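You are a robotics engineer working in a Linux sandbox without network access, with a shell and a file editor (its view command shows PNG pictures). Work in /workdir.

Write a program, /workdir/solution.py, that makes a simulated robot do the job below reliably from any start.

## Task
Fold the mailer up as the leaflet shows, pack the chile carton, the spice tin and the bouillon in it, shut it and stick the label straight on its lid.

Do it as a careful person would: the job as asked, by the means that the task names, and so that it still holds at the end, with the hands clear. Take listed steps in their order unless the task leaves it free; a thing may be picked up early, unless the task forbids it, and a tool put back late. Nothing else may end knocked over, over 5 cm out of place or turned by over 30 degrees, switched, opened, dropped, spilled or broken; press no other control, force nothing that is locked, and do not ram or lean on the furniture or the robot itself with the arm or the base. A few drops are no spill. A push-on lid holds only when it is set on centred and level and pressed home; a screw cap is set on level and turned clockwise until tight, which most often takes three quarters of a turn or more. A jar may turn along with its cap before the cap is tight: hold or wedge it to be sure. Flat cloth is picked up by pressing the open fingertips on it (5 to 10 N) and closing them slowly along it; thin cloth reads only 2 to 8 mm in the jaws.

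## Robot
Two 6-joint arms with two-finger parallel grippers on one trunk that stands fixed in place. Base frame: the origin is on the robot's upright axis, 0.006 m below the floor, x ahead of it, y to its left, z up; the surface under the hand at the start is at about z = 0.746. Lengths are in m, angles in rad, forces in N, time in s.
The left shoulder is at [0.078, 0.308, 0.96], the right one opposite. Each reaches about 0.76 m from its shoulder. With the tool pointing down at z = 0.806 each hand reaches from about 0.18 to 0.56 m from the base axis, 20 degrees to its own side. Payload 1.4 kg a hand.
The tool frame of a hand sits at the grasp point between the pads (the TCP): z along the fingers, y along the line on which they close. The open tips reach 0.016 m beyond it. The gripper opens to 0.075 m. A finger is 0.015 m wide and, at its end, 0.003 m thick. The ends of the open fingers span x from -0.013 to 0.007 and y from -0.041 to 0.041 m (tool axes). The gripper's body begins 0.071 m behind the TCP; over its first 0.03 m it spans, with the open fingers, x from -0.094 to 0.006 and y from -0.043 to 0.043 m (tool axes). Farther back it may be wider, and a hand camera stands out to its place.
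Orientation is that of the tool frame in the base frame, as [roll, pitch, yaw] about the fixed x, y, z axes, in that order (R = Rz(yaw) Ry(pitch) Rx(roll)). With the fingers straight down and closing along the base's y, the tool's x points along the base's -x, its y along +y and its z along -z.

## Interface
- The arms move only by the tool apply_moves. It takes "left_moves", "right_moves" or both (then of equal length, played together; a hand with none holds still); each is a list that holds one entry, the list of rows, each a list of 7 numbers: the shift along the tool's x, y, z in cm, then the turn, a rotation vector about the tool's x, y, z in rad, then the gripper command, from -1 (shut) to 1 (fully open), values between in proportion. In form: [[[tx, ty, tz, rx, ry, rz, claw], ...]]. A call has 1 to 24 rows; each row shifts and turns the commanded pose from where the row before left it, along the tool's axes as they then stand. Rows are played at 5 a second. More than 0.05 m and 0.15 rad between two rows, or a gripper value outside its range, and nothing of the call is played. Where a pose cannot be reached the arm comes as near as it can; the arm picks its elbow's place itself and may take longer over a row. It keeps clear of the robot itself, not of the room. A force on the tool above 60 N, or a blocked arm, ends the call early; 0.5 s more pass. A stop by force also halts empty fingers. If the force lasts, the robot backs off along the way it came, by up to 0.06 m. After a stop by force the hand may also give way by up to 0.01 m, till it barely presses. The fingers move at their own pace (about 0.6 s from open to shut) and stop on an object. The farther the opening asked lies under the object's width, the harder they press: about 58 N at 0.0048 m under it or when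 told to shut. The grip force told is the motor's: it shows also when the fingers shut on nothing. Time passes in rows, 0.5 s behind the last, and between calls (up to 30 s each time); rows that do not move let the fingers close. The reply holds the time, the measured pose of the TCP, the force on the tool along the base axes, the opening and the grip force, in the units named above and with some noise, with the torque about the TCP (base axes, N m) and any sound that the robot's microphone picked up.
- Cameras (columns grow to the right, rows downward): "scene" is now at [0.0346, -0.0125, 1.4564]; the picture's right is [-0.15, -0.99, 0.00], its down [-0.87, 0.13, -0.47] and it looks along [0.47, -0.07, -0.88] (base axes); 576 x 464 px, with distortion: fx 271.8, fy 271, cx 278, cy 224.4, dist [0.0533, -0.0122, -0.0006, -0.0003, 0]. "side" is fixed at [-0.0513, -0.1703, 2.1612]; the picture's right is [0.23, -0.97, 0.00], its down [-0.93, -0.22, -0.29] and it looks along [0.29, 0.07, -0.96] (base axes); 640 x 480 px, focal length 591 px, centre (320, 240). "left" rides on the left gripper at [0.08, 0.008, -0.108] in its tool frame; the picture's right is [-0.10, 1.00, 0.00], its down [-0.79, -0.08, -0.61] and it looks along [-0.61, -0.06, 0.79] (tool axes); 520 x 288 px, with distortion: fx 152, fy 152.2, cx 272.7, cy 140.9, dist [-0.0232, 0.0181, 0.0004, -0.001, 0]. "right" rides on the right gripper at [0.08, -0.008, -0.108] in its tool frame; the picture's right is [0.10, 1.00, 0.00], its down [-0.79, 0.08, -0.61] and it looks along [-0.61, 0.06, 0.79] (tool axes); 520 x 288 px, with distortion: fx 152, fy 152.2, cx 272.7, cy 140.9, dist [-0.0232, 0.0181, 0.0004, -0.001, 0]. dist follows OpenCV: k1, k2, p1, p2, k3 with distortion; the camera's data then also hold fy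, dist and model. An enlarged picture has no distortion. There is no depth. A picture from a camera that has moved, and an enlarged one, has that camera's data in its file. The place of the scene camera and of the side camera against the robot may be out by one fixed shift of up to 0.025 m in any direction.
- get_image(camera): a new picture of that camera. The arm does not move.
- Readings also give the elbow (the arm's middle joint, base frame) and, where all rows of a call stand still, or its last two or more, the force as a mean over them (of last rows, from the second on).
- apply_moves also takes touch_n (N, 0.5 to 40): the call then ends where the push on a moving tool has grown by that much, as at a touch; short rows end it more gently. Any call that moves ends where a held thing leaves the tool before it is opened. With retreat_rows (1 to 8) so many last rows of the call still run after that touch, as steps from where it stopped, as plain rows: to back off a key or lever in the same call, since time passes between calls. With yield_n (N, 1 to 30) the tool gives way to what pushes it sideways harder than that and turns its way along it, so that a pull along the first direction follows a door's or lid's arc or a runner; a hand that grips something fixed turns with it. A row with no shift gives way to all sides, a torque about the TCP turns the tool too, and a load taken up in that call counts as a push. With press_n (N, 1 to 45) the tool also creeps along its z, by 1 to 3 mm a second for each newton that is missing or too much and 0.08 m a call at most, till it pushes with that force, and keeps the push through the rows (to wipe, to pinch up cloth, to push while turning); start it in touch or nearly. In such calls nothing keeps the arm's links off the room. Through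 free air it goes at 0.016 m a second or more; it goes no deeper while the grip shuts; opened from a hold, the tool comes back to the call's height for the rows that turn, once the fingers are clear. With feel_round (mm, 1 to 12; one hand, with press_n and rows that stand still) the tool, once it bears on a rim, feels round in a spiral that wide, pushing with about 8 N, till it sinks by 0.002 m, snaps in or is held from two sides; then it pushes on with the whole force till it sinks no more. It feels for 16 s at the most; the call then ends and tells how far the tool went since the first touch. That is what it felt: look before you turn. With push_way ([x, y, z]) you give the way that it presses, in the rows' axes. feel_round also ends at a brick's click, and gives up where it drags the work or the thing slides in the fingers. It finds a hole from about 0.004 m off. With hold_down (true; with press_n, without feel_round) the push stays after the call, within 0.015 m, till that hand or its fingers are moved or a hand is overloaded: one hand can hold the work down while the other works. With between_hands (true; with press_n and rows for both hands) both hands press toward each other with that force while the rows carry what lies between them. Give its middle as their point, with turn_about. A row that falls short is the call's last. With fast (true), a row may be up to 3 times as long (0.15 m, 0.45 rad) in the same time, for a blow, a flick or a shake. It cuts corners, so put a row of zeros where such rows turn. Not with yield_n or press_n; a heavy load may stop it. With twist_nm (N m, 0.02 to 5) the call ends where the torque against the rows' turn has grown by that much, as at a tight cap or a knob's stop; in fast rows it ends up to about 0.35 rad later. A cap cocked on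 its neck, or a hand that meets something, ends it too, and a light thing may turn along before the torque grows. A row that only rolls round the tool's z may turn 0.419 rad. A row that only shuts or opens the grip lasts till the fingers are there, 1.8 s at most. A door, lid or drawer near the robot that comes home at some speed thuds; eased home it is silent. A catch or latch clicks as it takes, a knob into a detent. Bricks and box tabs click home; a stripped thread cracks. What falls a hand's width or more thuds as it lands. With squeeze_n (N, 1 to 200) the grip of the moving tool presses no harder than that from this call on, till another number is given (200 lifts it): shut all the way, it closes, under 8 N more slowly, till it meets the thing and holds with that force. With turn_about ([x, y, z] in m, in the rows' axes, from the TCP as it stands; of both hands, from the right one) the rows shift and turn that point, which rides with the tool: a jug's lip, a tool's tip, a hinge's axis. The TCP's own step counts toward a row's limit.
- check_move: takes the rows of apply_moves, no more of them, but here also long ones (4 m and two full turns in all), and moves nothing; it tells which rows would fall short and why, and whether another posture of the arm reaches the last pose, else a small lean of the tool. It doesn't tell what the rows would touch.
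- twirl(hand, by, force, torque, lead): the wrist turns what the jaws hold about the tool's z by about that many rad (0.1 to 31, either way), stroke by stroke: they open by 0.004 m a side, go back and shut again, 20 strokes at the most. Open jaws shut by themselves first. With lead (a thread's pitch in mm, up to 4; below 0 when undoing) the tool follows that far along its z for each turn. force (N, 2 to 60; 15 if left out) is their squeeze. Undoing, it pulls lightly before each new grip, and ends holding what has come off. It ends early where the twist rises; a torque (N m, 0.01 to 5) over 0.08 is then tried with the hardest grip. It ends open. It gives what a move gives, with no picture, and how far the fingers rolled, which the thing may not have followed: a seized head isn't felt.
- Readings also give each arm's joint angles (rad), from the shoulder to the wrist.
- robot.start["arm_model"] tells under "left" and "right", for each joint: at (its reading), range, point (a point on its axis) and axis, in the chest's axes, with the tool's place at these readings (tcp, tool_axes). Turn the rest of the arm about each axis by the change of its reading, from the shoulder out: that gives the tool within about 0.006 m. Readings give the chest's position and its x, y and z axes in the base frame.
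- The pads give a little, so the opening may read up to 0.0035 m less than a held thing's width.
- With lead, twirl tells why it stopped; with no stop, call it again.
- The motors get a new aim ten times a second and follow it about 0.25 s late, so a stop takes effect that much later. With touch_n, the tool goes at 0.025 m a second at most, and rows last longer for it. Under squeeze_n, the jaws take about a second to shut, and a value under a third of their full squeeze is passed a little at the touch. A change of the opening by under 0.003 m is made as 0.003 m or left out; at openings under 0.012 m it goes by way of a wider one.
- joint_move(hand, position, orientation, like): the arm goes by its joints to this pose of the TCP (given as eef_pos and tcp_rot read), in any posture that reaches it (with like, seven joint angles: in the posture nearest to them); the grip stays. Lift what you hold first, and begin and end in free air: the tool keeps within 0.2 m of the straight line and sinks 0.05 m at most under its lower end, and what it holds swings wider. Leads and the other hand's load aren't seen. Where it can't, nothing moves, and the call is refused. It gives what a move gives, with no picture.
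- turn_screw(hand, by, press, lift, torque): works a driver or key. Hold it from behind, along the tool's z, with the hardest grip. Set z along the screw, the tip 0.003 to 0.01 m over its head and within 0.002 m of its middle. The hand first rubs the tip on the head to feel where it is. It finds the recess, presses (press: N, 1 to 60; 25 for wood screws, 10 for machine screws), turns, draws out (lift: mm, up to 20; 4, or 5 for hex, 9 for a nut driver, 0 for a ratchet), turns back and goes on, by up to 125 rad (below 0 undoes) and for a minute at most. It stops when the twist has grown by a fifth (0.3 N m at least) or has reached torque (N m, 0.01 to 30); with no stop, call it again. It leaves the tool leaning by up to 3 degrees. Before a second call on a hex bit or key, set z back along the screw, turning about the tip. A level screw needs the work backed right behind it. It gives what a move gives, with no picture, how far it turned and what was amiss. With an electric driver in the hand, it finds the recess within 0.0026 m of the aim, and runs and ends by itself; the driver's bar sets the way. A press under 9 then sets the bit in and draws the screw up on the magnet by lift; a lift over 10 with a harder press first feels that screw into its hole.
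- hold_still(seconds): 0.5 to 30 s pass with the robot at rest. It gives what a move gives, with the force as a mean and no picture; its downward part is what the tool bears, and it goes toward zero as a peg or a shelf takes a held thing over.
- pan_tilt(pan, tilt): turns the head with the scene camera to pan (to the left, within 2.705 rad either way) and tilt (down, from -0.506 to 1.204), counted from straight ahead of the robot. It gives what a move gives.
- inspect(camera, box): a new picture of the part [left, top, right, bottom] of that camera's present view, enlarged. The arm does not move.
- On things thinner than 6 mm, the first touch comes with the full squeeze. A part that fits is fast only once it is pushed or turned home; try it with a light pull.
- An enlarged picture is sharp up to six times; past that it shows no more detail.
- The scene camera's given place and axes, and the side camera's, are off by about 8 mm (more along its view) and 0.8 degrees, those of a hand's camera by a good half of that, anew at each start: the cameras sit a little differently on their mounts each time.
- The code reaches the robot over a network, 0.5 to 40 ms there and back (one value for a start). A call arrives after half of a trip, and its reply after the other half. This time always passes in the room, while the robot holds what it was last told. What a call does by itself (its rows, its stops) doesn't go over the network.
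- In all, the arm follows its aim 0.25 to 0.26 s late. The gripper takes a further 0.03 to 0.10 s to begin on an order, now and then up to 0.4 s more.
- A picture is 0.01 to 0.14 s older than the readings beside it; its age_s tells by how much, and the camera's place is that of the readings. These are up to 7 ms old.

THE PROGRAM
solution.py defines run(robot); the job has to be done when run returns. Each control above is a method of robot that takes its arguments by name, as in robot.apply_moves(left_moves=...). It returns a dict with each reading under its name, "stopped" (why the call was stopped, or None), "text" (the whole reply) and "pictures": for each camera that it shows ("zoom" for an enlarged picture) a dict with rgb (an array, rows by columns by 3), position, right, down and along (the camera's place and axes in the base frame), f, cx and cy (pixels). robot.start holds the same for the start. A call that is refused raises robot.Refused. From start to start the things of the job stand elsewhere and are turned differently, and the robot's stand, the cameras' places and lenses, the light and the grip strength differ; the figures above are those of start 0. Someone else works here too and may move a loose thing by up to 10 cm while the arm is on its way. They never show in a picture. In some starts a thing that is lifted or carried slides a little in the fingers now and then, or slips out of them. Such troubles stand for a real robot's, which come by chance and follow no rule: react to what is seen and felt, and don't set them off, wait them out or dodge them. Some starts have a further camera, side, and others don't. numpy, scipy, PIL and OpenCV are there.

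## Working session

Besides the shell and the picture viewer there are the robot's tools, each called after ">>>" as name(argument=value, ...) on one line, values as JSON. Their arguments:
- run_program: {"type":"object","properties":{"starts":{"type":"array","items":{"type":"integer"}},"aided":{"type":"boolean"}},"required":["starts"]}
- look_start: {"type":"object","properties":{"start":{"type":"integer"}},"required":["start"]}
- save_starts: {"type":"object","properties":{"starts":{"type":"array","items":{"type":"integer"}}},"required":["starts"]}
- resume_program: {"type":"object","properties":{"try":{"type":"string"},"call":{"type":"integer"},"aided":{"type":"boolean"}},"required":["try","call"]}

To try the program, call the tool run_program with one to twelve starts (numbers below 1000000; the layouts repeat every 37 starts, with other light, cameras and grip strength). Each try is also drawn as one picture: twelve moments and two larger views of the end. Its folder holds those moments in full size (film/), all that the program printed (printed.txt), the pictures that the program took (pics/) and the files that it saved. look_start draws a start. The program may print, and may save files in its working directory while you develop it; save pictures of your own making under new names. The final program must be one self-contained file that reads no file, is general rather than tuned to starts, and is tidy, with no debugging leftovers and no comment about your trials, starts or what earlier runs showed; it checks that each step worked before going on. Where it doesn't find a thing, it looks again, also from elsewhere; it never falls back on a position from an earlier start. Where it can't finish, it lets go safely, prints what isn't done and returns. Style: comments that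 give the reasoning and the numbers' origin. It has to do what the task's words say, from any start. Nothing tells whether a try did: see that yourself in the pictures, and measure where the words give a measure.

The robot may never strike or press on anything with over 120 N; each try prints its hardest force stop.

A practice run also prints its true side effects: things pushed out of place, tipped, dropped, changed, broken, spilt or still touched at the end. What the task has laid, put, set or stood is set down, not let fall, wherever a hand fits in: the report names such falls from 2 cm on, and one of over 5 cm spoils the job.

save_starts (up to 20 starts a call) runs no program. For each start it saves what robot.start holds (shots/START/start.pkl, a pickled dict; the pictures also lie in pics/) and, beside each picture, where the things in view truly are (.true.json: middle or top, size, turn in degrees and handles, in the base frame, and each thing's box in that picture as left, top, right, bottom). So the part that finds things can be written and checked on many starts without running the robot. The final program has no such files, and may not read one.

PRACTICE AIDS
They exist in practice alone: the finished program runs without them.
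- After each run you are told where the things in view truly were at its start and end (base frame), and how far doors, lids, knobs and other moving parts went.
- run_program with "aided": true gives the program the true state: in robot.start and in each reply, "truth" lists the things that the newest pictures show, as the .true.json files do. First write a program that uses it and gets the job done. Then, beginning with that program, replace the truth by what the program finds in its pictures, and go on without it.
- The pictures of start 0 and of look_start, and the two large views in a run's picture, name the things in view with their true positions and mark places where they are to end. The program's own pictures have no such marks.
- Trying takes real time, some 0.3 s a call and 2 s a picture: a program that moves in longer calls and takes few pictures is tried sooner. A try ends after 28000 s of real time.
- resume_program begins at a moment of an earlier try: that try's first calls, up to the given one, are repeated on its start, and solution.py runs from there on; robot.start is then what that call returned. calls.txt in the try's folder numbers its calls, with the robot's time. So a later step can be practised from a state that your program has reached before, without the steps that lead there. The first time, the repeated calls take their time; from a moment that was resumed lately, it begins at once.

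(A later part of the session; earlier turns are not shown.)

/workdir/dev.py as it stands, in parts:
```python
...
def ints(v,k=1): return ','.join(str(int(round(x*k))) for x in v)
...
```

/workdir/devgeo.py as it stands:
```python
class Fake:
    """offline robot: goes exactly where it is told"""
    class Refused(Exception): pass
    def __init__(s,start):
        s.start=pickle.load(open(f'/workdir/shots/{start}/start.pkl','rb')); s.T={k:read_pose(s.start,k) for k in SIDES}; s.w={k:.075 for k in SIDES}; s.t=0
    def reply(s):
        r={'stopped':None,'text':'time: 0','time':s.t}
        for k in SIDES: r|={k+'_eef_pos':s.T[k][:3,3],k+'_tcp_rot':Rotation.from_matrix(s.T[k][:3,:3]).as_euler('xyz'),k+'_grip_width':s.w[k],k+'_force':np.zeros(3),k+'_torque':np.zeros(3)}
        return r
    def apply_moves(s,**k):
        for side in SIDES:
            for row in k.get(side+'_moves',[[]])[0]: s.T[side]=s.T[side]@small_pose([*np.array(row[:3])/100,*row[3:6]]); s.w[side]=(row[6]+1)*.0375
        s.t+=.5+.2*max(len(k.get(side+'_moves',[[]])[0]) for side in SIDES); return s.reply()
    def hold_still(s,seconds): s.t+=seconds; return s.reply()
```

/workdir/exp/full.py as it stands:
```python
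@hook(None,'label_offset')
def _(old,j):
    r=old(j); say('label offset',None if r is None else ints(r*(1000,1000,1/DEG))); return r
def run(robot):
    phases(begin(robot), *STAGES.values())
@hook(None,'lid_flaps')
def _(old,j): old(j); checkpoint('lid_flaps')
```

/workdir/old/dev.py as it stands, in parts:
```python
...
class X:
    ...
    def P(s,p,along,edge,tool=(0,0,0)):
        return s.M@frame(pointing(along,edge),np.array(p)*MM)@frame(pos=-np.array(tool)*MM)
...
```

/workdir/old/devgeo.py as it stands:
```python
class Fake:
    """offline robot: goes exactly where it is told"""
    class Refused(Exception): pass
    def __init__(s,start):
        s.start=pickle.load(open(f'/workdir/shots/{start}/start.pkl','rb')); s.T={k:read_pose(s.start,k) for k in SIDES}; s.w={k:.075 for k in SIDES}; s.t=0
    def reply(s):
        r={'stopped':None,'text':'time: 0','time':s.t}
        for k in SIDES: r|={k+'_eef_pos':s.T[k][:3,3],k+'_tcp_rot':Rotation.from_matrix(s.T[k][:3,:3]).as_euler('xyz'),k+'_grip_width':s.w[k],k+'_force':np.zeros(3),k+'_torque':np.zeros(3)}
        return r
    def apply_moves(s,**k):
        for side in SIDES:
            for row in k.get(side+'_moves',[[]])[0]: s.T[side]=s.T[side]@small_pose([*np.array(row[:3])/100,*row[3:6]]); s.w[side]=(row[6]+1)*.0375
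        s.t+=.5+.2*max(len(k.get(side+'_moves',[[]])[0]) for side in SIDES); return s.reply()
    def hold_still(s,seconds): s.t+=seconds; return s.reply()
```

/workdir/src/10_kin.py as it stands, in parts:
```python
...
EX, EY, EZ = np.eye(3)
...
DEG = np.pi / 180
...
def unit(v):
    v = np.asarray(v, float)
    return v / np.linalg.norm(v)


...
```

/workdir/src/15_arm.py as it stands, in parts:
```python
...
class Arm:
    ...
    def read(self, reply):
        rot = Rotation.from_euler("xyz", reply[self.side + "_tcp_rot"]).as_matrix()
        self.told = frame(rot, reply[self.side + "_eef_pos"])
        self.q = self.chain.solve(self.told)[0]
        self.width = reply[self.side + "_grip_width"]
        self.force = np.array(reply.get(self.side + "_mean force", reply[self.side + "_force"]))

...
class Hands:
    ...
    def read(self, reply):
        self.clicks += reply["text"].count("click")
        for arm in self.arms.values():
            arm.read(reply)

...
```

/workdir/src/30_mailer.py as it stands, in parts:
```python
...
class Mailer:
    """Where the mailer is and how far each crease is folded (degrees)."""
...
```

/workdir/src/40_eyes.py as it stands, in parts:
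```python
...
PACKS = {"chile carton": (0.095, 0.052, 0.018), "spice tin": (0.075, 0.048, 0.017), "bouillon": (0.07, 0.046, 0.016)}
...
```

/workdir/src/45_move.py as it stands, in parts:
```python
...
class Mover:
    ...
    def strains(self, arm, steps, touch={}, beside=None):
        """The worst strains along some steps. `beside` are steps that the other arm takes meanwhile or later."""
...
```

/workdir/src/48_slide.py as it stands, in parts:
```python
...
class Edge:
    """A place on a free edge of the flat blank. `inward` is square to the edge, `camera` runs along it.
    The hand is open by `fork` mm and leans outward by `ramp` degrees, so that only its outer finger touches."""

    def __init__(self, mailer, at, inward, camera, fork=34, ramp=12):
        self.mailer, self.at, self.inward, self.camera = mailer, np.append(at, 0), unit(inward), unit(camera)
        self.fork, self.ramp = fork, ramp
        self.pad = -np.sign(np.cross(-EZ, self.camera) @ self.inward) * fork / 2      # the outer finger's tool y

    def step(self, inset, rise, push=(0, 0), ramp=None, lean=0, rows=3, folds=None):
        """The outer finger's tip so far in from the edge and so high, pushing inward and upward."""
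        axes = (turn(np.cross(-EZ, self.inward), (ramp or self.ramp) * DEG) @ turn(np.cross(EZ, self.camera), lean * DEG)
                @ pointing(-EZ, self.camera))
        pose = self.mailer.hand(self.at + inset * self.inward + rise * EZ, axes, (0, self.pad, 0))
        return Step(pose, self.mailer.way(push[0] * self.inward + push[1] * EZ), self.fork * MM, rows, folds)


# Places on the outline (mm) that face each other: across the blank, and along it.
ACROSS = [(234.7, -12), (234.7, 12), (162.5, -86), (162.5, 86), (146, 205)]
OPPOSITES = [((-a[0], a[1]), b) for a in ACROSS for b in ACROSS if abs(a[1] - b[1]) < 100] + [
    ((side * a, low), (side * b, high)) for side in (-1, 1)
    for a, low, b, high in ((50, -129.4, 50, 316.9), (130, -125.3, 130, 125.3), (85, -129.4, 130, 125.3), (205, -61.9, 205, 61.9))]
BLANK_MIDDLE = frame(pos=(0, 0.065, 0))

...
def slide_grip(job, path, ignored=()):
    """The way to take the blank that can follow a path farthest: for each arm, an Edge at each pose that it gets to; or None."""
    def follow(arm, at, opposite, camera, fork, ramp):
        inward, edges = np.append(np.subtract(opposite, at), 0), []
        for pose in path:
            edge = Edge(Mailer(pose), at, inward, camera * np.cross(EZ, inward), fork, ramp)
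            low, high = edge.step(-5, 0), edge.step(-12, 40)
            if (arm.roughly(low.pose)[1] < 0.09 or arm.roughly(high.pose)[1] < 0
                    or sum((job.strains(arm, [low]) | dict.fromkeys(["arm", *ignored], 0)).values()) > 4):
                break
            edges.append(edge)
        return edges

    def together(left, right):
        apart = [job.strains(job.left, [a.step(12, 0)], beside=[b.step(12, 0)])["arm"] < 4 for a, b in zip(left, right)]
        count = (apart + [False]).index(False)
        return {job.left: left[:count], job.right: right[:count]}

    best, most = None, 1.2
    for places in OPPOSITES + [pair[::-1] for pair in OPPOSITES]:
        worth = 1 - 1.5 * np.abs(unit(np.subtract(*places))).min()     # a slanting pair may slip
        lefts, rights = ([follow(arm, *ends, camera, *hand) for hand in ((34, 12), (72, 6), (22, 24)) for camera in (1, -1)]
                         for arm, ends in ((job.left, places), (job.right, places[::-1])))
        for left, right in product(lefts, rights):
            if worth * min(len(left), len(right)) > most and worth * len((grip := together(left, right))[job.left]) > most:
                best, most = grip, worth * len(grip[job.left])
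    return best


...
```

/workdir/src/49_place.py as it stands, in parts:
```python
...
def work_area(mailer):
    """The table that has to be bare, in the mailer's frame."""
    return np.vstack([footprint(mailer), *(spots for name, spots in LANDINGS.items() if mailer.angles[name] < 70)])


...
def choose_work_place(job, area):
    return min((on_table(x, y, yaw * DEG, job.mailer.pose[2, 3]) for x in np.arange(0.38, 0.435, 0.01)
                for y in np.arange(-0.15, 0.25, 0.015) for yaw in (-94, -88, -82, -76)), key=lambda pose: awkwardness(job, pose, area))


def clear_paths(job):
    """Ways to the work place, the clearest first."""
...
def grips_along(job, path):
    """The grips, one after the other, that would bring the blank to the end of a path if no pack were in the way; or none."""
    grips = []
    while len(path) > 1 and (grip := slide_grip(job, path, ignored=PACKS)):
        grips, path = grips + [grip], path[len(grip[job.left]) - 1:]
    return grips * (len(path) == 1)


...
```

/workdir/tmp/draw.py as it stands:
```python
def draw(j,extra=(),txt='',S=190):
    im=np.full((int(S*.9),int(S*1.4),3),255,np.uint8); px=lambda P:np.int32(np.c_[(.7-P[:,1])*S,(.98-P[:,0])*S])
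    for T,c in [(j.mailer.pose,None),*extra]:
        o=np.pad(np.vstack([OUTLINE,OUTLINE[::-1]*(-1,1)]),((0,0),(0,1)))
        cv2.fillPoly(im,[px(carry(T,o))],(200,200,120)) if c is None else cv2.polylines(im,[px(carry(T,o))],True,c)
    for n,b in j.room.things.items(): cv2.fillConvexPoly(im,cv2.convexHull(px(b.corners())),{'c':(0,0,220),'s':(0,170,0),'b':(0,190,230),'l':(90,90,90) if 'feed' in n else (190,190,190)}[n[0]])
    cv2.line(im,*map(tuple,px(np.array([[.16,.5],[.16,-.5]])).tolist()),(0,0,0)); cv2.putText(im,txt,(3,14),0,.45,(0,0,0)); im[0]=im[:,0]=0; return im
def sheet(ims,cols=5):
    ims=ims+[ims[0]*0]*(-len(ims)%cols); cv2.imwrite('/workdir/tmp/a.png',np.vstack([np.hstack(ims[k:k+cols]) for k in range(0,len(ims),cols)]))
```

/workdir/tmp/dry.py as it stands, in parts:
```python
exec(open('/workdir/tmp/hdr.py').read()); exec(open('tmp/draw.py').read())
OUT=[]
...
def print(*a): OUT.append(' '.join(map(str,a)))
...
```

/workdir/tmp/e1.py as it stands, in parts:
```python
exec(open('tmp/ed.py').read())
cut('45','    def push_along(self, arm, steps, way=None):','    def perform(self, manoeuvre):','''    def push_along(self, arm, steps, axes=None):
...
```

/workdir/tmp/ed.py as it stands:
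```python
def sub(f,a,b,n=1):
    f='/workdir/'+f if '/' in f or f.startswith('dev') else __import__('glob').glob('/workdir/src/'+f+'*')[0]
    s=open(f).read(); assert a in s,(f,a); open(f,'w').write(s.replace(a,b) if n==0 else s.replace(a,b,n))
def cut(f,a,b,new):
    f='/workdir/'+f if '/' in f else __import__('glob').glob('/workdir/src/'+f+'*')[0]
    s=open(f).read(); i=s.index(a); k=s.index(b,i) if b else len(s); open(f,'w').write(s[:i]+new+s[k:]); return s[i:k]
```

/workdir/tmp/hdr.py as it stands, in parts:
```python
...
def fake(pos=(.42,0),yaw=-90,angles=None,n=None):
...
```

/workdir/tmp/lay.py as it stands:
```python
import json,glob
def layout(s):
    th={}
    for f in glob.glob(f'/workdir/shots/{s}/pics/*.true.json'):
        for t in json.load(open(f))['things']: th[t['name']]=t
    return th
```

```bash
cd /workdir && cat > tmp/b2.py <<'E'
exec(open('/workdir/tmp/hdr.py').read())
for n in (12,34):
    j=fake(None,n=n); print('##',n)
    pts={}
    for places in OPPOSITES+[p[::-1] for p in OPPOSITES]:
        at,opp=places; inward=np.append(np.subtract(opp,at),0)
        for arm in (j.left,j.right):
            best=(1e9,)
            for hand in ((34,12),(72,6),(22,24)):
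                for cam in (1,-1):
                    e=Edge(j.mailer,at,inward,cam*np.cross(EZ,inward),*hand); s=j.strains(arm,[e.step(-5,0)])|dict.fromkeys(['arm',*PACKS],0)
                    best=min(best,(sum(s.values()),max(s,key=s.get)))
            if best[0]<25: pts.setdefault((at,arm.side[0]),[]).append(best)
    print(' '.join(f"{a}{ints(k)}:{min(v)[0]:.0f}{min(v)[1][:3] if min(v)[0]>1 else ''}" for (k,a),v in sorted(pts.items(),key=lambda x:x[0][1])))
    j.work_place=choose_work_place(j,work_area(j.mailer)); P=clear_paths(j)
    print([(len(p),(g:=slide_grip(j,p,PACKS)) and len(g[j.left]),len(grips_along(j,p))) for p in P[:8]])
E
python3 tmp/b2.py
```

```text
## 12
l-162,86:0 l-146,205:0 l50,-129:0 l130,-125:0 l85,-129:0 l205,-62:0 l235,-12:0 l235,12:0 l162,-86:0 l162,86:0 l-50,317:3pla l-130,125:0 l130,125:0 l205,62:0 r-146,205:0 r-50,317:3pla r-130,125:0 r-205,62:0 r130,125:0
place 38,18,-88
[(26, None, 0), (26, None, 0), (26, None, 0), (26, None, 0), (26, 2, 0), (26, None, 0), (26, None, 0), (26, None, 0)]
## 34
l-235,-12:0 l-235,12:0 l-162,-86:0 l-162,86:0 l-130,-125:0 l-85,-129:10pla l-205,-62:0 l-130,125:0 l-205,62:0 l130,125:0 r-162,-86:0 r-162,86:1 r-85,-129:10pla r162,86:11pla r50,317:0 r130,125:0 r205,62:0
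place 41,9,-88
[(11, None, 0), (13, None, 0), (14, None, 0), (11, None, 0), (12, None, 0), (14, None, 0), (13, None, 0), (14, None, 0)]
```

```bash
cd /workdir && grep -n "^OUTLINE" -A4 src/25_blank.py | cut -c1-220; python3 - <<'E'
exec(open('tmp/ed.py').read())
cut('48','# Places on the outline (mm)','BLANK_MIDDLE =','''def mirrored(places):
    return [(-x, y) for x, y in places]


# Places on the outline (mm) that face each other, across the blank or along it, to within the 17 degrees that friction allows.
RIGHT_EDGES = [(234.7, -12), (234.7, 12), (162.5, -86), (162.5, 86), (162.5, 102), (146, 194), (146, 215)]
FRONT_EDGES = [(50, -129.4), (85, -129.4), (120, -125.3), (205, -61.9)]
BACK_EDGES = [(10, 316.9), (50, 316.9), (130, 125.3), (205, 61.9)]
OPPOSITES = [pair for pair in (*product(mirrored(RIGHT_EDGES), RIGHT_EDGES),
                               *product(FRONT_EDGES + mirrored(FRONT_EDGES), BACK_EDGES + mirrored(BACK_EDGES)))
             if np.abs(unit(np.subtract(*pair))).min() < 0.29]
''')
E
python3 tmp/b2.py; ./dry "[10,12,34,35,15,32]" "[making_room]"
```

```text
6:OUTLINE = np.array([
7-    (10.5, -129.4), (100, -129.4), (100, -127.4), (138, -124.8), (162.5, -111.8), (162.5, -73), (159, -70.5),
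8-    (166, -68), (166, -63.7), (234.7, -60.5), (234.7, 60.5), (166, 63.7), (166, 68), (159, 70.5), (162.5, 73),
9-    (162.5, 111.8), (138, 124.8), (100, 127.4), (92, 129.5), (92, 133.7), (104, 136), (115.7, 143.2), (131, 161.3),
10-    (146, 187), (146, 234.4), (92, 253), (92, 259), (87, 259), (87, 296), (85.4, 304), (80.7, 310.7), (74, 315.3),
## 12
l-162,86:0 l-162,102:0 l-146,194:0 l-146,215:0 l50,-129:0 l85,-129:0 l120,-125:0 l205,-62:0 l235,-12:0 l235,12:0 l162,-86:0 l162,86:0 l162,102:0 l-50,317:0 l130,125:0 l205,62:0 l-10,317:12pla l-130,125:0 l10,317:23pla r-146,194:0 r-146,215:0 r-50,317:0 r130,125:0 r-10,317:12pla r-130,125:0 r-205,62:0
place 38,18,-88
[(26, None, 0), (26, None, 0), (26, 2, 0), (26, None, 0), (26, 2, 0), (26, 2, 0), (26, None, 0), (26, 2, 0)]
## 34
l-235,-12:0 l-235,12:0 l-162,-86:0 l-162,86:0 l-162,102:0 l-85,-129:10pla l-120,-125:0 l-205,-62:0 l130,125:0 l-205,62:0 l-130,125:0 r-162,-86:0 r-162,86:0 r-162,102:8rea r-146,194:9rea r-85,-129:10pla r162,86:8pla r162,102:0 r146,194:15lab r10,317:0 r50,317:0 r-10,317:0 r130,125:0 r205,62:0
place 41,9,-88
[(11, 10, 2), (13, None, 0), (14, None, 0), (11, 9, 2), (12, 11, 2), (14, None, 0), (13, 10, 2), (14, 9, 2)]
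10 place 41,1,-88; aside c 34,32; aside s 62,35; slide 85,-129 > 41,6,-110; slide -235,-12 > 41,1,-88 14s
12 place 38,18,-88; aside c 34,58; aside s 49,55; FAIL no two opposite edges are within reach @making_room/bring/slide_blank 62s
15 place 41,6,-88; slide -130,125 > 43,11,-54; slide -235,12 > 41,6,-88 24s
32 place 41,0,-88; SHOVE; aside c 57,12; aside c 54,30; slide -162,102 > 41,0,-88 6s
34 place 41,9,-88; aside s 40,42; slide -162,102 > 38,8,-92; slide -235,-12 > 41,9,-88 7s
35 place 41,-6,-88; aside s 34,25; slide -235,12 > 41,-6,-88 4s
```

```bash
cd /workdir && cat > tmp/b3.py <<'E'
exec(open('/workdir/tmp/hdr.py').read()); exec(open('tmp/draw.py').read())
j=fake(None,n=12); j.work_place=choose_work_place(j,work_area(j.mailer)); P=clear_paths(j); T=j.mailer.pose
ims=[]
for pose in P[0][::5]: j.mailer.pose=pose; ims.append(draw(j,[],'',150))
sheet(ims,6); j.mailer.pose=T
for pair in (((162.5,102),(-146,194)),((50,-129.4),(-50,316.9))):
  for arm,(at,opp) in ((j.left,pair),(j.right,pair[::-1])):
    inward=np.append(np.subtract(opp,at),0); out=[]
    for pose in P[0][:12:2]:
        best=(1e9,)
        for hand in ((34,12),(72,6),(22,24)):
            for cam in (1,-1):
                st=Edge(Mailer(pose),at,inward,cam*np.cross(EZ,inward),*hand).step(-5,0); s=j.strains(arm,[st])|dict.fromkeys(['arm',*PACKS],0)
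                best=min(best,(sum(s.values()),max(s,key=s.get),cam))
        out.append(f"({ints(st.pose[:2,3],100)}){best[0]:.0f}{best[1][:3] if best[0]>1 else ''}/{best[2]}")
    print(arm.side[0],at,*out)
E
python3 tmp/b3.py
```

```text
place 38,18,-88
l (162.5, 102) (26,23)17pla/-1 (22,23)46pla/-1 (19,23)64pla/-1 (17,22)71pla/-1 (16,21)67pla/-1 (17,19)74pla/-1
r (-146, 194) (40,-5)0/1 (41,-1)0/1 (42,3)35rea/1 (44,7)107rea/-1 (46,11)109rea/-1 (48,15)245rea/-1
l (50, -129.4) (49,31)0/-1 (44,36)0/-1 (38,40)0/-1 (33,42)0/-1 (28,43)3pla/-1 (24,43)38pla/-1
r (-50, 316.9) (25,-6)18pla/1 (27,-6)10pla/1 (29,-4)0/1 (32,-3)0/1 (36,-1)0/1 (41,2)0/1
```

View /workdir/tmp/a.png

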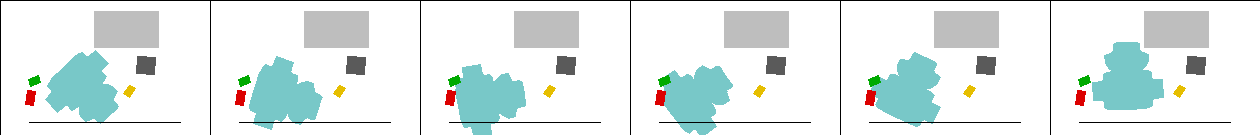

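```bash
cd /workdir && python3 - <<'E'
exec(open('tmp/ed.py').read())
sub('48','camera, fork=34, ramp=12):','camera, fork=34, ramp=12, lean=0):')
sub('48','self.fork, self.ramp = fork, ramp','self.fork, self.ramp, self.lean = fork, ramp, lean')
sub('48','self.camera), lean * DEG)','self.camera), (self.lean + lean) * DEG)')
sub('48','so that only its outer finger touches."""','so that only its outer finger touches;\n    it may also lean along the edge."""')
cut('48','    best, most = None, 1.2','        for left, right in product(lefts','''    def follows(arm, at, opposite):
        ways = (follow(arm, at, opposite, camera, *hand) for hand in ((34, 12), (72, 6), (22, 24), (40, 10, 20), (40, 10, -18)) for camera in (1, -1))
        return [edges for edges in ways if worth * len(edges) > most]

    best, most = None, 1.2
    for places in OPPOSITES + [pair[::-1] for pair in OPPOSITES]:
        worth = 1 - 1.5 * np.abs(unit(np.subtract(*places))).min()     # a slanting pair may slip
        rights = follows(job.right, *places[::-1]) if worth * len(path) > most else []
        lefts = rights and follows(job.left, *places)
''')
sub('48','opposite, camera, fork, ramp):','opposite, camera, *hand):')
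sub('48','np.cross(EZ, inward), fork, ramp)','np.cross(EZ, inward), *hand)')
E
./dry "[10,12,34,35,15,32,26,17]" "[making_room]"
```

```text
10 place 41,1,-88; aside c 34,32; aside s 62,35; slide 50,-129 > 37,3,-143; slide -162,86 > 41,1,-88 8s
12 place 38,18,-88; aside c 34,58; aside s 49,55; slide -50,-129 > 31,32,-171; slide -120,-125 > 23,28,-143; slide -146,194 > 27,22,-110; slide -162,102 > 38,18,-88 11s
15 place 41,6,-88; aside c 50,42; slide -10,317 > 34,11,-54; slide -162,86 > 41,6,-88 6s
17 place 42,7,-88; aside s 51,38; slide -235,-12 > 42,7,-88 3s
26 place 41,3,-88; aside c 56,34; aside s 34,32; slide -162,86 > 41,3,-88 4s
32 place 41,0,-88; SHOVE; aside c 57,12; aside c 54,30; slide -162,102 > 41,0,-88 4s
34 place 41,9,-88; aside s 40,42; slide -162,102 > 38,8,-92; slide -235,-12 > 41,9,-88 3s
35 place 41,-6,-88; aside s 34,25; slide -162,86 > 41,-6,-88 2s
```

```bash
cd /workdir && ./dry "[31,8]" "[front_wall,back_wall,ears,sides,packing,shutting]" && ./mk exp/full.py && python3 -m pyflakes solution.py 2>/dev/null | head
```

```text
8 place 41,16,-88; aside c 51,46; aside s 37,48; slide -162,86 > 41,16,-88; back_wall_push l chile carton:18 reach:8; T attempt l 0,58,58; place 41,10,-88; place 41,6,-88; pack_lowering l lid:13 tuck:13 Lw:4; T put_in l 0,31,31; pack_lowering l lid:1
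31 place 41,4,-88; aside s 36,35; slide -235,-12 > 41,4,-88; place 41,3,-88; T attempt l 0,40,40; place 41,1,-88; place 41,0,-88; pack_lowering l lid:13 tuck:13 Lw:4; T put_in l 0,31,31; pack_lowering l lid:13 tuck:13; aside b 27,-48; pack_lowering r
```

```bash
cd /workdir && cat tmp/d0.txt tmp/d1.txt | cut -c240-700
```

```text
_lowering r lid:13 tuck:13 Rw:4 88s
ing l lid:13 tuck:13; aside b 34,-32; pack_lowering r lid:13 tuck:13 Rw:4; place 41,1,-88 101s
```

>>> run_program(starts=[1,2,10,12,14,15,17,19,21,26,33,34], aided=true)

```text
start 1: the program ran to its end; ended at 1406 s after 657 calls; force stops 0; side effects: none; picture: runs/080_start1/film.png
truly, at the start (base frame, m): mailer middle [0.351, 0.022, 0.744], turned -116.0 degrees; chile carton middle [0.589, 0.367, 0.752], turned -75.0 degrees; mailer inside top [0.355, 0.021, 0.746], turned -116.0 degrees; spice tin middle [0.375, 0.31, 0.751], turned 1.0 degrees; bouillon middle [0.383, -0.323, 0.751], turned -140.0 degrees; label middle [0.541, -0.413, 0.818], turned -105.0 degrees; mailer front wall middle [0.263, 0.066, 0.744], turned to 0.0 degrees (shut 90.0, open 0.0); mailer left front ear middle [0.321, 0.182, 0.744], turned to -0.0 degrees (shut 90.0, open 0.0); mailer right wall top middle [0.276, -0.13, 0.744], turned to 0.0 degrees (shut 90.0, open 0.0); mailer right outer wall middle [0.291, -0.099, 0.744], turned to 0.0 degrees (shut 90.0, open 0.0); mailer right inner wall middle [0.261, -0.161, 0.744], turned to 0.0 degrees (shut 90.0, open 0.0); mailer left outer wall middle [0.411, 0.144, 0.744], turned to 0.0 degrees (shut 90.0, open 0.0); mailer right back ear middle [0.38, -0.137, 0.744], turned to 0.0 degrees (shut 90.0, open 0.0); mailer left wall top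 middle [0.426, 0.175, 0.744], turned to 0.0 degrees (shut 90.0, open 0.0); mailer right front ear middle [0.207, -0.051, 0.744], turned to -0.0 degrees (shut 90.0, open 0.0); mailer left inner wall middle [0.441, 0.206, 0.744], turned to 0.0 degrees (shut 90.0, open 0.0)
truly, at the end (base frame, m): mailer middle [0.395, 0.006, 0.744], turned -89.0 degrees; chile carton middle [0.397, 0.061, 0.755], turned 6.0 degrees; mailer inside top [0.399, 0.006, 0.746], turned -89.0 degrees; spice tin middle [0.412, 0.007, 0.754], turned 0.0 degrees; bouillon middle [0.398, -0.052, 0.754], turned -179.0 degrees; label middle [0.393, 0.002, 0.807], turned -88.0 degrees; mailer left wall top middle [0.393, 0.106, 0.808], turned to 80.4 degrees (shut 90.0, open 0.0); mailer right wall top middle [0.398, -0.094, 0.808], turned to 79.7 degrees (shut 90.0, open 0.0); mailer right front ear middle [0.361, -0.095, 0.775], turned to 89.6 degrees (shut 90.0, open 0.0); label feeder middle [0.573, -0.422, 0.78], turned -105.0 degrees; mailer left outer wall middle [0.393, 0.109, 0.776], turned to 89.6 degrees (shut 90.0, open 0.0); mailer right outer wall middle [0.398, -0.098, 0.776], turned to 89.7 degrees (shut 90.0, open 0.0); mailer left inner wall middle [0.393, 0.102, 0.778], turned to 98.9 degrees (shut 90.0, open 0.0); mailer left lid wing middle [0.393, 0.097, 0.782], turned to 91.8 degrees (shut 90.0, open 0.0); mailer right inner wall middle [0.398, -0.09, 0.778], turned to 99.5 degrees (shut 90.0, open 0.0); mailer right lid wing middle [0.397, -0.085, 0.782], turned to 92.9 degrees (shut 90.0, open 0.0)
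truly, parts that move: mailer front wall turns from 90 (shut) to 0 (open) degrees: 0 at the start, 0 to 143.9 on the way, 89.2 at the end; mailer left front ear turns from 90 (shut) to 0 (open) degrees: -0 at the start, -21.1 to 166.6 on the way, 89.6 at the end; mailer right wall top turns from 90 (shut) to 0 (open) degrees: 0 at the start, 0 to 96.3 on the way, 79.7 at the end; mailer right outer wall turns from 90 (shut) to 0 (open) degrees: 0 at the start, -0.1 to 90.4 on the way, 89.7 at the end; mailer right inner wall turns from 90 (shut) to 0 (open) degrees: 0 at the start, 0 to 111.5 on the way, 99.5 at the end; mailer left outer wall turns from 90 (shut) to 0 (open) degrees: 0 at the start, -0.5 to 90.4 on the way, 89.6 at the end; mailer right back ear turns from 90 (shut) to 0 (open) degrees: 0 at the start, -15.9 to 147 on the way, 89.6 at the end; mailer left wall top turns from 90 (shut) to 0 (open) degrees: 0 at the start, 0 to 98 on the way, 80.4 at the end

start 2: the program ran to its end; ended at 1266 s after 642 calls; force stops 0; side effects: kit box is still touched; kit box lid is still touched; kit box flap is still touched; picture: runs/080_start2/film.png
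truly, at the start (base frame, m): mailer middle [0.295, 0.038, 0.735], turned -84.0 degrees; chile carton middle [0.447, 0.318, 0.742], turned 68.0 degrees; mailer inside top [0.299, 0.039, 0.736], turned -84.0 degrees; spice tin middle [0.385, 0.435, 0.742], turned -30.0 degrees; bouillon middle [0.219, -0.286, 0.741], turned -83.0 degrees; label middle [0.351, -0.324, 0.809], turned -75.0 degrees; mailer left wall top middle [0.278, 0.207, 0.735], turned to 0.0 degrees (shut 90.0, open 0.0); mailer left inner wall middle [0.275, 0.242, 0.735], turned to 0.0 degrees (shut 90.0, open 0.0); mailer left back ear middle [0.378, 0.177, 0.735], turned to 0.0 degrees (shut 90.0, open 0.0); mailer left outer wall middle [0.281, 0.173, 0.735], turned to 0.0 degrees (shut 90.0, open 0.0); mailer right front ear middle [0.212, -0.101, 0.735], turned to -0.0 degrees (shut 90.0, open 0.0); mailer right outer wall middle [0.309, -0.096, 0.735], turned to 0.0 degrees (shut 90.0, open 0.0); mailer right wall top middle [0.312, -0.131, 0.735], turned to 0.0 degrees (shut 90.0, open 0.0); mailer right inner wall middle [0.316, -0.165, 0.735], turned to 0.0 degrees (shut 90.0, open 0.0); mailer front wall middle [0.198, 0.029, 0.735], turned to 0.0 degrees (shut 90.0, open 0.0); mailer left front ear middle [0.186, 0.158, 0.735], turned to -0.0 degrees (shut 90.0, open 0.0)
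truly, at the end (base frame, m): mailer middle [0.245, 0.313, 0.807], turned -1.0 degrees; chile carton middle [0.23, 0.312, 0.831], turned 83.0 degrees; mailer inside top [0.246, 0.317, 0.809], turned -1.0 degrees; spice tin middle [0.27, 0.317, 0.801], turned 83.0 degrees; bouillon middle [0.307, 0.312, 0.772], turned 83.0 degrees; label middle [0.351, -0.324, 0.809], turned -75.0 degrees; mailer lid middle [0.33, 0.37, 0.917], turned to -9.9 degrees (shut 90.0, open 0.0); mailer tuck flap middle [0.36, 0.346, 0.958], turned to 120.5 degrees (shut 90.0, open 0.0); mailer left lid wing middle [0.258, 0.347, 0.975], turned to 91.5 degrees (shut 90.0, open 0.0); mailer right lid wing middle [0.403, 0.345, 0.863], turned to 90.7 degrees (shut 90.0, open 0.0); mailer back wall middle [0.271, 0.374, 0.841], turned to 88.9 degrees (shut 90.0, open 0.0); mailer left wall top middle [0.203, 0.303, 0.918], turned to 80.0 degrees (shut 90.0, open 0.0); mailer left back ear middle [0.188, 0.345, 0.897], turned to 89.6 degrees (shut 90.0, open 0.0); mailer left inner wall middle [0.188, 0.308, 0.892], turned to 99.3 degrees (shut 90.0, open 0.0); mailer left outer wall middle [0.181, 0.309, 0.895], turned to 89.6 degrees (shut 90.0, open 0.0); mailer right wall top middle [0.362, 0.301, 0.796], turned to 80.7 degrees (shut 90.0, open 0.0)
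truly, parts that move: mailer left wall top turns from 90 (shut) to 0 (open) degrees: 0 at the start, 0 to 98.9 on the way, 80 at the end; mailer left inner wall turns from 90 (shut) to 0 (open) degrees: 0 at the start, 0 to 109.7 on the way, 99.3 at the end; mailer left back ear turns from 90 (shut) to 0 (open) degrees: 0 at the start, -17 to 156.1 on the way, 89.6 at the end; mailer left outer wall turns from 90 (shut) to 0 (open) degrees: 0 at the start, -0.7 to 90.4 on the way, 89.6 at the end; mailer right front ear turns from 90 (shut) to 0 (open) degrees: -0 at the start, -11.4 to 160 on the way, 89.6 at the end; mailer right outer wall turns from 90 (shut) to 0 (open) degrees: 0 at the start, -0.1 to 90.5 on the way, 89.6 at the end; mailer right wall top turns from 90 (shut) to 0 (open) degrees: 0 at the start, 0 to 99 on the way, 80.7 at the end; mailer right inner wall turns from 90 (shut) to 0 (open) degrees: 0 at the start, 0 to 109.6 on the way, 98.6 at the end

start 10: the program ran to its end; ended at 1416 s after 716 calls; force stops 0; side effects: none; picture: runs/080_start10/film.png
truly, at the start (base frame, m): mailer middle [0.479, -0.002, 0.749], turned 151.0 degrees; chile carton middle [0.345, 0.25, 0.757], turned -41.0 degrees; mailer inside top [0.477, -0.005, 0.751], turned 151.0 degrees; spice tin middle [0.669, 0.293, 0.756], turned 4.0 degrees; bouillon middle [0.217, -0.362, 0.756], turned 109.0 degrees; label middle [0.385, -0.408, 0.823], turned -105.0 degrees; mailer right inner wall middle [0.301, 0.098, 0.749], turned to 0.0 degrees (shut 90.0, open 0.0); mailer right wall top middle [0.331, 0.081, 0.749], turned to 0.0 degrees (shut 90.0, open 0.0); mailer lid middle [0.384, -0.172, 0.749], turned to 0.0 degrees (shut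 90.0, open 0.0); mailer right outer wall middle [0.361, 0.064, 0.749], turned to 0.0 degrees (shut 90.0, open 0.0); mailer tuck flap middle [0.339, -0.253, 0.749], turned to -0.0 degrees (shut 90.0, open 0.0); mailer right lid wing middle [0.282, -0.116, 0.749], turned to 0.0 degrees (shut 90.0, open 0.0); mailer right front ear middle [0.413, 0.146, 0.749], turned to -0.0 degrees (shut 90.0, open 0.0); mailer back wall middle [0.431, -0.088, 0.749], turned to -0.0 degrees (shut 90.0, open 0.0); mailer right back ear middle [0.319, -0.023, 0.749], turned to 0.0 degrees (shut 90.0, open 0.0); mailer left lid wing middle [0.484, -0.229, 0.749], turned to 0.0 degrees (shut 90.0, open 0.0)
truly, at the end (base frame, m): mailer middle [0.406, 0.0, 0.749], turned -87.0 degrees; chile carton middle [0.403, 0.054, 0.76], turned 2.0 degrees; mailer inside top [0.41, 0.0, 0.751], turned -87.0 degrees; spice tin middle [0.403, -0.004, 0.759], turned 2.0 degrees; bouillon middle [0.412, -0.062, 0.759], turned -174.0 degrees; label middle [0.406, -0.012, 0.812], turned -87.0 degrees; label feeder middle [0.417, -0.417, 0.785], turned -105.0 degrees; mailer left wall top middle [0.4, 0.1, 0.813], turned to 79.2 degrees (shut 90.0, open 0.0); mailer left front ear middle [0.363, 0.098, 0.78], turned to 89.6 degrees (shut 90.0, open 0.0); mailer right wall top middle [0.412, -0.1, 0.813], turned to 80.1 degrees (shut 90.0, open 0.0); mailer left outer wall middle [0.399, 0.103, 0.781], turned to 89.7 degrees (shut 90.0, open 0.0); mailer right front ear middle [0.375, -0.102, 0.78], turned to 89.6 degrees (shut 90.0, open 0.0); mailer left inner wall middle [0.4, 0.096, 0.783], turned to 100.0 degrees (shut 90.0, open 0.0); mailer left lid wing middle [0.4, 0.092, 0.787], turned to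 89.1 degrees (shut 90.0, open 0.0); mailer right outer wall middle [0.412, -0.103, 0.781], turned to 89.6 degrees (shut 90.0, open 0.0); mailer left back ear middle [0.436, 0.102, 0.779], turned to 89.6 degrees (shut 90.0, open 0.0)
truly, parts that move: mailer right inner wall turns from 90 (shut) to 0 (open) degrees: 0 at the start, 0 to 109 on the way, 99.2 at the end; mailer right wall top turns from 90 (shut) to 0 (open) degrees: 0 at the start, 0 to 98.1 on the way, 80.1 at the end; mailer lid turns from 90 (shut) to 0 (open) degrees: 0 at the start, -12.3 to 90.9 on the way, 90.9 at the end; mailer right outer wall turns from 90 (shut) to 0 (open) degrees: 0 at the start, -0.1 to 90.4 on the way, 89.6 at the end; mailer tuck flap turns from 90 (shut) to 0 (open) degrees: -0 at the start, -0 to 121.5 on the way, 88.7 at the end; mailer right lid wing turns from 90 (shut) to 0 (open) degrees: 0 at the start, 0 to 155.3 on the way, 92 at the end; mailer right front ear turns from 90 (shut) to 0 (open) degrees: -0 at the start, -25.3 to 158.4 on the way, 89.6 at the end; mailer back wall turns from 90 (shut) to 0 (open) degrees: -0 at the start, -0 to 145.8 on the way, 91.2 at the end

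start 12: the program ran to its end; ended at 2022 s after 1099 calls; force stops 0; side effects: none; picture: runs/080_start12/film.png
truly, at the start (base frame, m): mailer middle [0.439, 0.187, 0.733], turned 134.0 degrees; chile carton middle [0.329, 0.496, 0.74], turned -8.0 degrees; mailer inside top [0.436, 0.184, 0.734], turned 134.0 degrees; spice tin middle [0.44, 0.47, 0.74], turned 109.0 degrees; bouillon middle [0.371, -0.165, 0.739], turned -34.0 degrees; label middle [0.51, -0.272, 0.806], turned -93.0 degrees; mailer tuck flap middle [0.234, -0.014, 0.733], turned to -0.0 degrees (shut 90.0, open 0.0); mailer right outer wall middle [0.345, 0.283, 0.733], turned to 0.0 degrees (shut 90.0, open 0.0); mailer lid middle [0.3, 0.051, 0.733], turned to 0.0 degrees (shut 90.0, open 0.0); mailer right front ear middle [0.418, 0.347, 0.733], turned to -0.0 degrees (shut 90.0, open 0.0); mailer right wall top middle [0.32, 0.308, 0.733], turned to 0.0 degrees (shut 90.0, open 0.0); mailer right inner wall middle [0.296, 0.333, 0.733], turned to 0.0 degrees (shut 90.0, open 0.0); mailer left lid wing middle [0.38, -0.033, 0.733], turned to 0.0 degrees (shut 90.0, open 0.0); mailer right back ear middle [0.279, 0.212, 0.733], turned to 0.0 degrees (shut 90.0, open 0.0); mailer front wall middle [0.509, 0.255, 0.733], turned to 0.0 degrees (shut 90.0, open 0.0); mailer right lid wing middle [0.218, 0.132, 0.733], turned to 0.0 degrees (shut 90.0, open 0.0)
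truly, at the end (base frame, m): mailer middle [0.464, 0.033, 0.733], turned -66.0 degrees; chile carton middle [0.452, 0.089, 0.743], turned 23.0 degrees; mailer inside top [0.467, 0.034, 0.734], turned -66.0 degrees; spice tin middle [0.469, 0.033, 0.743], turned -159.0 degrees; bouillon middle [0.497, -0.018, 0.742], turned 22.0 degrees; label middle [0.51, -0.272, 0.806], turned -93.0 degrees; label feeder middle [0.543, -0.274, 0.769], turned -93.0 degrees; mailer left wall top middle [0.423, 0.124, 0.796], turned to 80.0 degrees (shut 90.0, open 0.0); mailer left outer wall middle [0.422, 0.127, 0.765], turned to 89.6 degrees (shut 90.0, open 0.0); mailer left front ear middle [0.39, 0.109, 0.763], turned to 89.6 degrees (shut 90.0, open 0.0); mailer left inner wall middle [0.425, 0.121, 0.766], turned to 99.3 degrees (shut 90.0, open 0.0); mailer left lid wing middle [0.426, 0.117, 0.77], turned to 89.1 degrees (shut 90.0, open 0.0); mailer left back ear middle [0.456, 0.139, 0.763], turned to 89.6 degrees (shut 90.0, open 0.0); mailer right front ear middle [0.47, -0.074, 0.763], turned to 89.6 degrees (shut 90.0, open 0.0); mailer right wall top middle [0.504, -0.059, 0.796], turned to 86.3 degrees (shut 90.0, open 0.0); mailer right outer wall middle [0.505, -0.062, 0.765], turned to 89.6 degrees (shut 90.0, open 0.0)
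truly, parts that move: mailer tuck flap turns from 90 (shut) to 0 (open) degrees: -0 at the start, -0 to 131.2 on the way, 88.4 at the end; mailer right outer wall turns from 90 (shut) to 0 (open) degrees: 0 at the start, -0.9 to 90.5 on the way, 89.6 at the end; mailer lid turns from 90 (shut) to 0 (open) degrees: 0 at the start, -10.3 to 91.2 on the way, 91.2 at the end; mailer right front ear turns from 90 (shut) to 0 (open) degrees: -0 at the start, -22.1 to 164.8 on the way, 89.6 at the end; mailer right wall top turns from 90 (shut) to 0 (open) degrees: 0 at the start, 0 to 98.3 on the way, 86.3 at the end; mailer right inner wall turns from 90 (shut) to 0 (open) degrees: 0 at the start, 0 to 108.5 on the way, 93 at the end; mailer left lid wing turns from 90 (shut) to 0 (open) degrees: 0 at the start, -0.1 to 144.1 on the way, 89.1 at the end; mailer right back ear turns from 90 (shut) to 0 (open) degrees: 0 at the start, -16.5 to 150.3 on the way, 89.6 at the end

start 14: the program ran to its end; ended at 1560 s after 774 calls; force stops 0; side effects: none; picture: runs/080_start14/film.png
truly, at the start (base frame, m): mailer middle [0.27, -0.07, 0.746], turned -66.0 degrees; chile carton middle [0.349, 0.179, 0.753], turned -92.0 degrees; mailer inside top [0.274, -0.069, 0.747], turned -66.0 degrees; spice tin middle [0.288, 0.306, 0.753], turned -123.0 degrees; bouillon middle [0.218, -0.36, 0.752], turned 101.0 degrees; label middle [0.276, -0.51, 0.819], turned -77.0 degrees; mailer left outer wall middle [0.215, 0.053, 0.746], turned to 0.0 degrees (shut 90.0, open 0.0); mailer left back ear middle [0.306, 0.088, 0.746], turned to 0.0 degrees (shut 90.0, open 0.0); mailer right front ear middle [0.235, -0.228, 0.746], turned to -0.0 degrees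 (shut 90.0, open 0.0); mailer right inner wall middle [0.353, -0.257, 0.746], turned to 0.0 degrees (shut 90.0, open 0.0); mailer right wall top middle [0.339, -0.226, 0.746], turned to 0.0 degrees (shut 90.0, open 0.0); mailer left wall top middle [0.201, 0.085, 0.746], turned to 0.0 degrees (shut 90.0, open 0.0); mailer right outer wall middle [0.325, -0.194, 0.746], turned to 0.0 degrees (shut 90.0, open 0.0); mailer left inner wall middle [0.187, 0.116, 0.746], turned to 0.0 degrees (shut 90.0, open 0.0); mailer back wall middle [0.36, -0.03, 0.746], turned to -0.0 degrees (shut 90.0, open 0.0); mailer left front ear middle [0.129, 0.009, 0.746], turned to -0.0 degrees (shut 90.0, open 0.0)
truly, at the end (base frame, m): mailer middle [0.392, 0.021, 0.746], turned -88.0 degrees; chile carton middle [0.396, 0.083, 0.756], turned 0.0 degrees; mailer inside top [0.396, 0.021, 0.747], turned -88.0 degrees; spice tin middle [0.401, 0.023, 0.756], turned 179.0 degrees; bouillon middle [0.395, -0.04, 0.755], turned -179.0 degrees; label middle [0.389, 0.002, 0.808], turned -89.0 degrees; label feeder middle [0.308, -0.502, 0.782], turned -77.0 degrees; mailer left wall top middle [0.389, 0.121, 0.809], turned to 80.0 degrees (shut 90.0, open 0.0); mailer left front ear middle [0.352, 0.12, 0.776], turned to 89.6 degrees (shut 90.0, open 0.0); mailer left outer wall middle [0.389, 0.124, 0.777], turned to 89.6 degrees (shut 90.0, open 0.0); mailer left inner wall middle [0.389, 0.117, 0.779], turned to 99.3 degrees (shut 90.0, open 0.0); mailer left lid wing middle [0.389, 0.113, 0.783], turned to 89.1 degrees (shut 90.0, open 0.0); mailer left back ear middle [0.425, 0.122, 0.775], turned to 89.6 degrees (shut 90.0, open 0.0); instruction leaflet middle [0.574, -0.492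, 0.877], turned -111.0 degrees; mailer right wall top middle [0.395, -0.079, 0.809], turned to 79.9 degrees (shut 90.0, open 0.0); mailer right outer wall middle [0.395, -0.083, 0.777], turned to 89.6 degrees (shut 90.0, open 0.0)
truly, parts that move: mailer left outer wall turns from 90 (shut) to 0 (open) degrees: 0 at the start, -0.8 to 90.4 on the way, 89.6 at the end; mailer left back ear turns from 90 (shut) to 0 (open) degrees: 0 at the start, -13.5 to 157 on the way, 89.6 at the end; mailer right front ear turns from 90 (shut) to 0 (open) degrees: -0 at the start, -27.9 to 160.7 on the way, 89.6 at the end; mailer right inner wall turns from 90 (shut) to 0 (open) degrees: 0 at the start, 0 to 111.3 on the way, 99.3 at the end; mailer right wall top turns from 90 (shut) to 0 (open) degrees: 0 at the start, 0 to 99.1 on the way, 79.9 at the end; mailer left wall top turns from 90 (shut) to 0 (open) degrees: 0 at the start, 0 to 98.2 on the way, 80 at the end; mailer right outer wall turns from 90 (shut) to 0 (open) degrees: 0 at the start, -0.1 to 90.4 on the way, 89.6 at the end; mailer left inner wall turns from 90 (shut) to 0 (open) degrees: 0 at the start, 0 to 111.6 on the way, 99.3 at the end

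start 15: the program ran to its end; ended at 1552 s after 751 calls; force stops 0; side effects: none; picture: runs/080_start15/film.png
truly, at the start (base frame, m): mailer middle [0.47, -0.027, 0.74], turned -25.0 degrees; chile carton middle [0.476, 0.396, 0.747], turned -113.0 degrees; mailer inside top [0.472, -0.024, 0.741], turned -25.0 degrees; spice tin middle [0.34, 0.439, 0.747], turned 120.0 degrees; bouillon middle [0.352, -0.271, 0.746], turned -3.0 degrees; label middle [0.455, -0.409, 0.813], turned -74.0 degrees; mailer left front ear middle [0.311, -0.059, 0.74], turned to -0.0 degrees (shut 90.0, open 0.0); mailer front wall middle [0.428, -0.116, 0.74], turned to 0.0 degrees (shut 90.0, open 0.0); mailer left inner wall middle [0.285, 0.06, 0.74], turned to 0.0 degrees (shut 90.0, open 0.0); mailer left back ear middle [0.394, 0.116, 0.74], turned to 0.0 degrees (shut 90.0, open 0.0); mailer left wall top middle [0.316, 0.045, 0.74], turned to 0.0 degrees (shut 90.0, open 0.0); mailer left outer wall middle [0.348, 0.03, 0.74], turned to 0.0 degrees (shut 90.0, open 0.0); mailer left lid wing middle [0.449, 0.199, 0.74], turned to 0.0 degrees (shut 90.0, open 0.0); mailer right front ear middle [0.546, -0.17, 0.74], turned to -0.0 degrees (shut 90.0, open 0.0); mailer back wall middle [0.512, 0.062, 0.74], turned to -0.0 degrees (shut 90.0, open 0.0); mailer lid middle [0.553, 0.149, 0.74], turned to 0.0 degrees (shut 90.0, open 0.0)
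truly, at the end (base frame, m): mailer middle [0.391, 0.022, 0.74], turned -81.0 degrees; chile carton middle [0.393, 0.081, 0.75], turned -172.0 degrees; mailer inside top [0.395, 0.022, 0.741], turned -81.0 degrees; spice tin middle [0.409, 0.021, 0.75], turned 1.0 degrees; bouillon middle [0.404, -0.042, 0.749], turned 12.0 degrees; label middle [0.39, 0.008, 0.802], turned -80.0 degrees; label feeder middle [0.487, -0.4, 0.776], turned -74.0 degrees; mailer left wall top middle [0.375, 0.121, 0.803], turned to 80.2 degrees (shut 90.0, open 0.0); mailer left outer wall middle [0.374, 0.124, 0.771], turned to 89.6 degrees (shut 90.0, open 0.0); mailer left front ear middle [0.338, 0.114, 0.77], turned to 89.6 degrees (shut 90.0, open 0.0); mailer left inner wall middle [0.375, 0.117, 0.773], turned to 99.0 degrees (shut 90.0, open 0.0); mailer left lid wing middle [0.376, 0.113, 0.777], turned to 89.1 degrees (shut 90.0, open 0.0); mailer left back ear middle [0.41, 0.126, 0.769], turned to 89.6 degrees (shut 90.0, open 0.0); mailer right wall top middle [0.407, -0.077, 0.803], turned to 80.6 degrees (shut 90.0, open 0.0); mailer right front ear middle [0.371, -0.083, 0.77], turned to 89.6 degrees (shut 90.0, open 0.0); mailer right outer wall middle [0.408, -0.08, 0.771], turned to 89.6 degrees (shut 90.0, open 0.0)
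truly, parts that move: mailer left front ear turns from 90 (shut) to 0 (open) degrees: -0 at the start, -11.8 to 162.6 on the way, 89.6 at the end; mailer front wall turns from 90 (shut) to 0 (open) degrees: 0 at the start, 0 to 140.5 on the way, 89.3 at the end; mailer left inner wall turns from 90 (shut) to 0 (open) degrees: 0 at the start, 0 to 109.5 on the way, 99 at the end; mailer left back ear turns from 90 (shut) to 0 (open) degrees: 0 at the start, -17.1 to 155.1 on the way, 89.6 at the end; mailer left wall top turns from 90 (shut) to 0 (open) degrees: 0 at the start, 0 to 98.3 on the way, 80.2 at the end; mailer left outer wall turns from 90 (shut) to 0 (open) degrees: 0 at the start, 0 to 90.4 on the way, 89.6 at the end; mailer left lid wing turns from 90 (shut) to 0 (open) degrees: 0 at the start, -0.6 to 145.7 on the way, 89.1 at the end; mailer right front ear turns from 90 (shut) to 0 (open) degrees: -0 at the start, -11.8 to 166 on the way, 89.6 at the end

start 17: the program ran to its end; ended at 1608 s after 816 calls; force stops 0; side effects: none; picture: runs/080_start17/film.png
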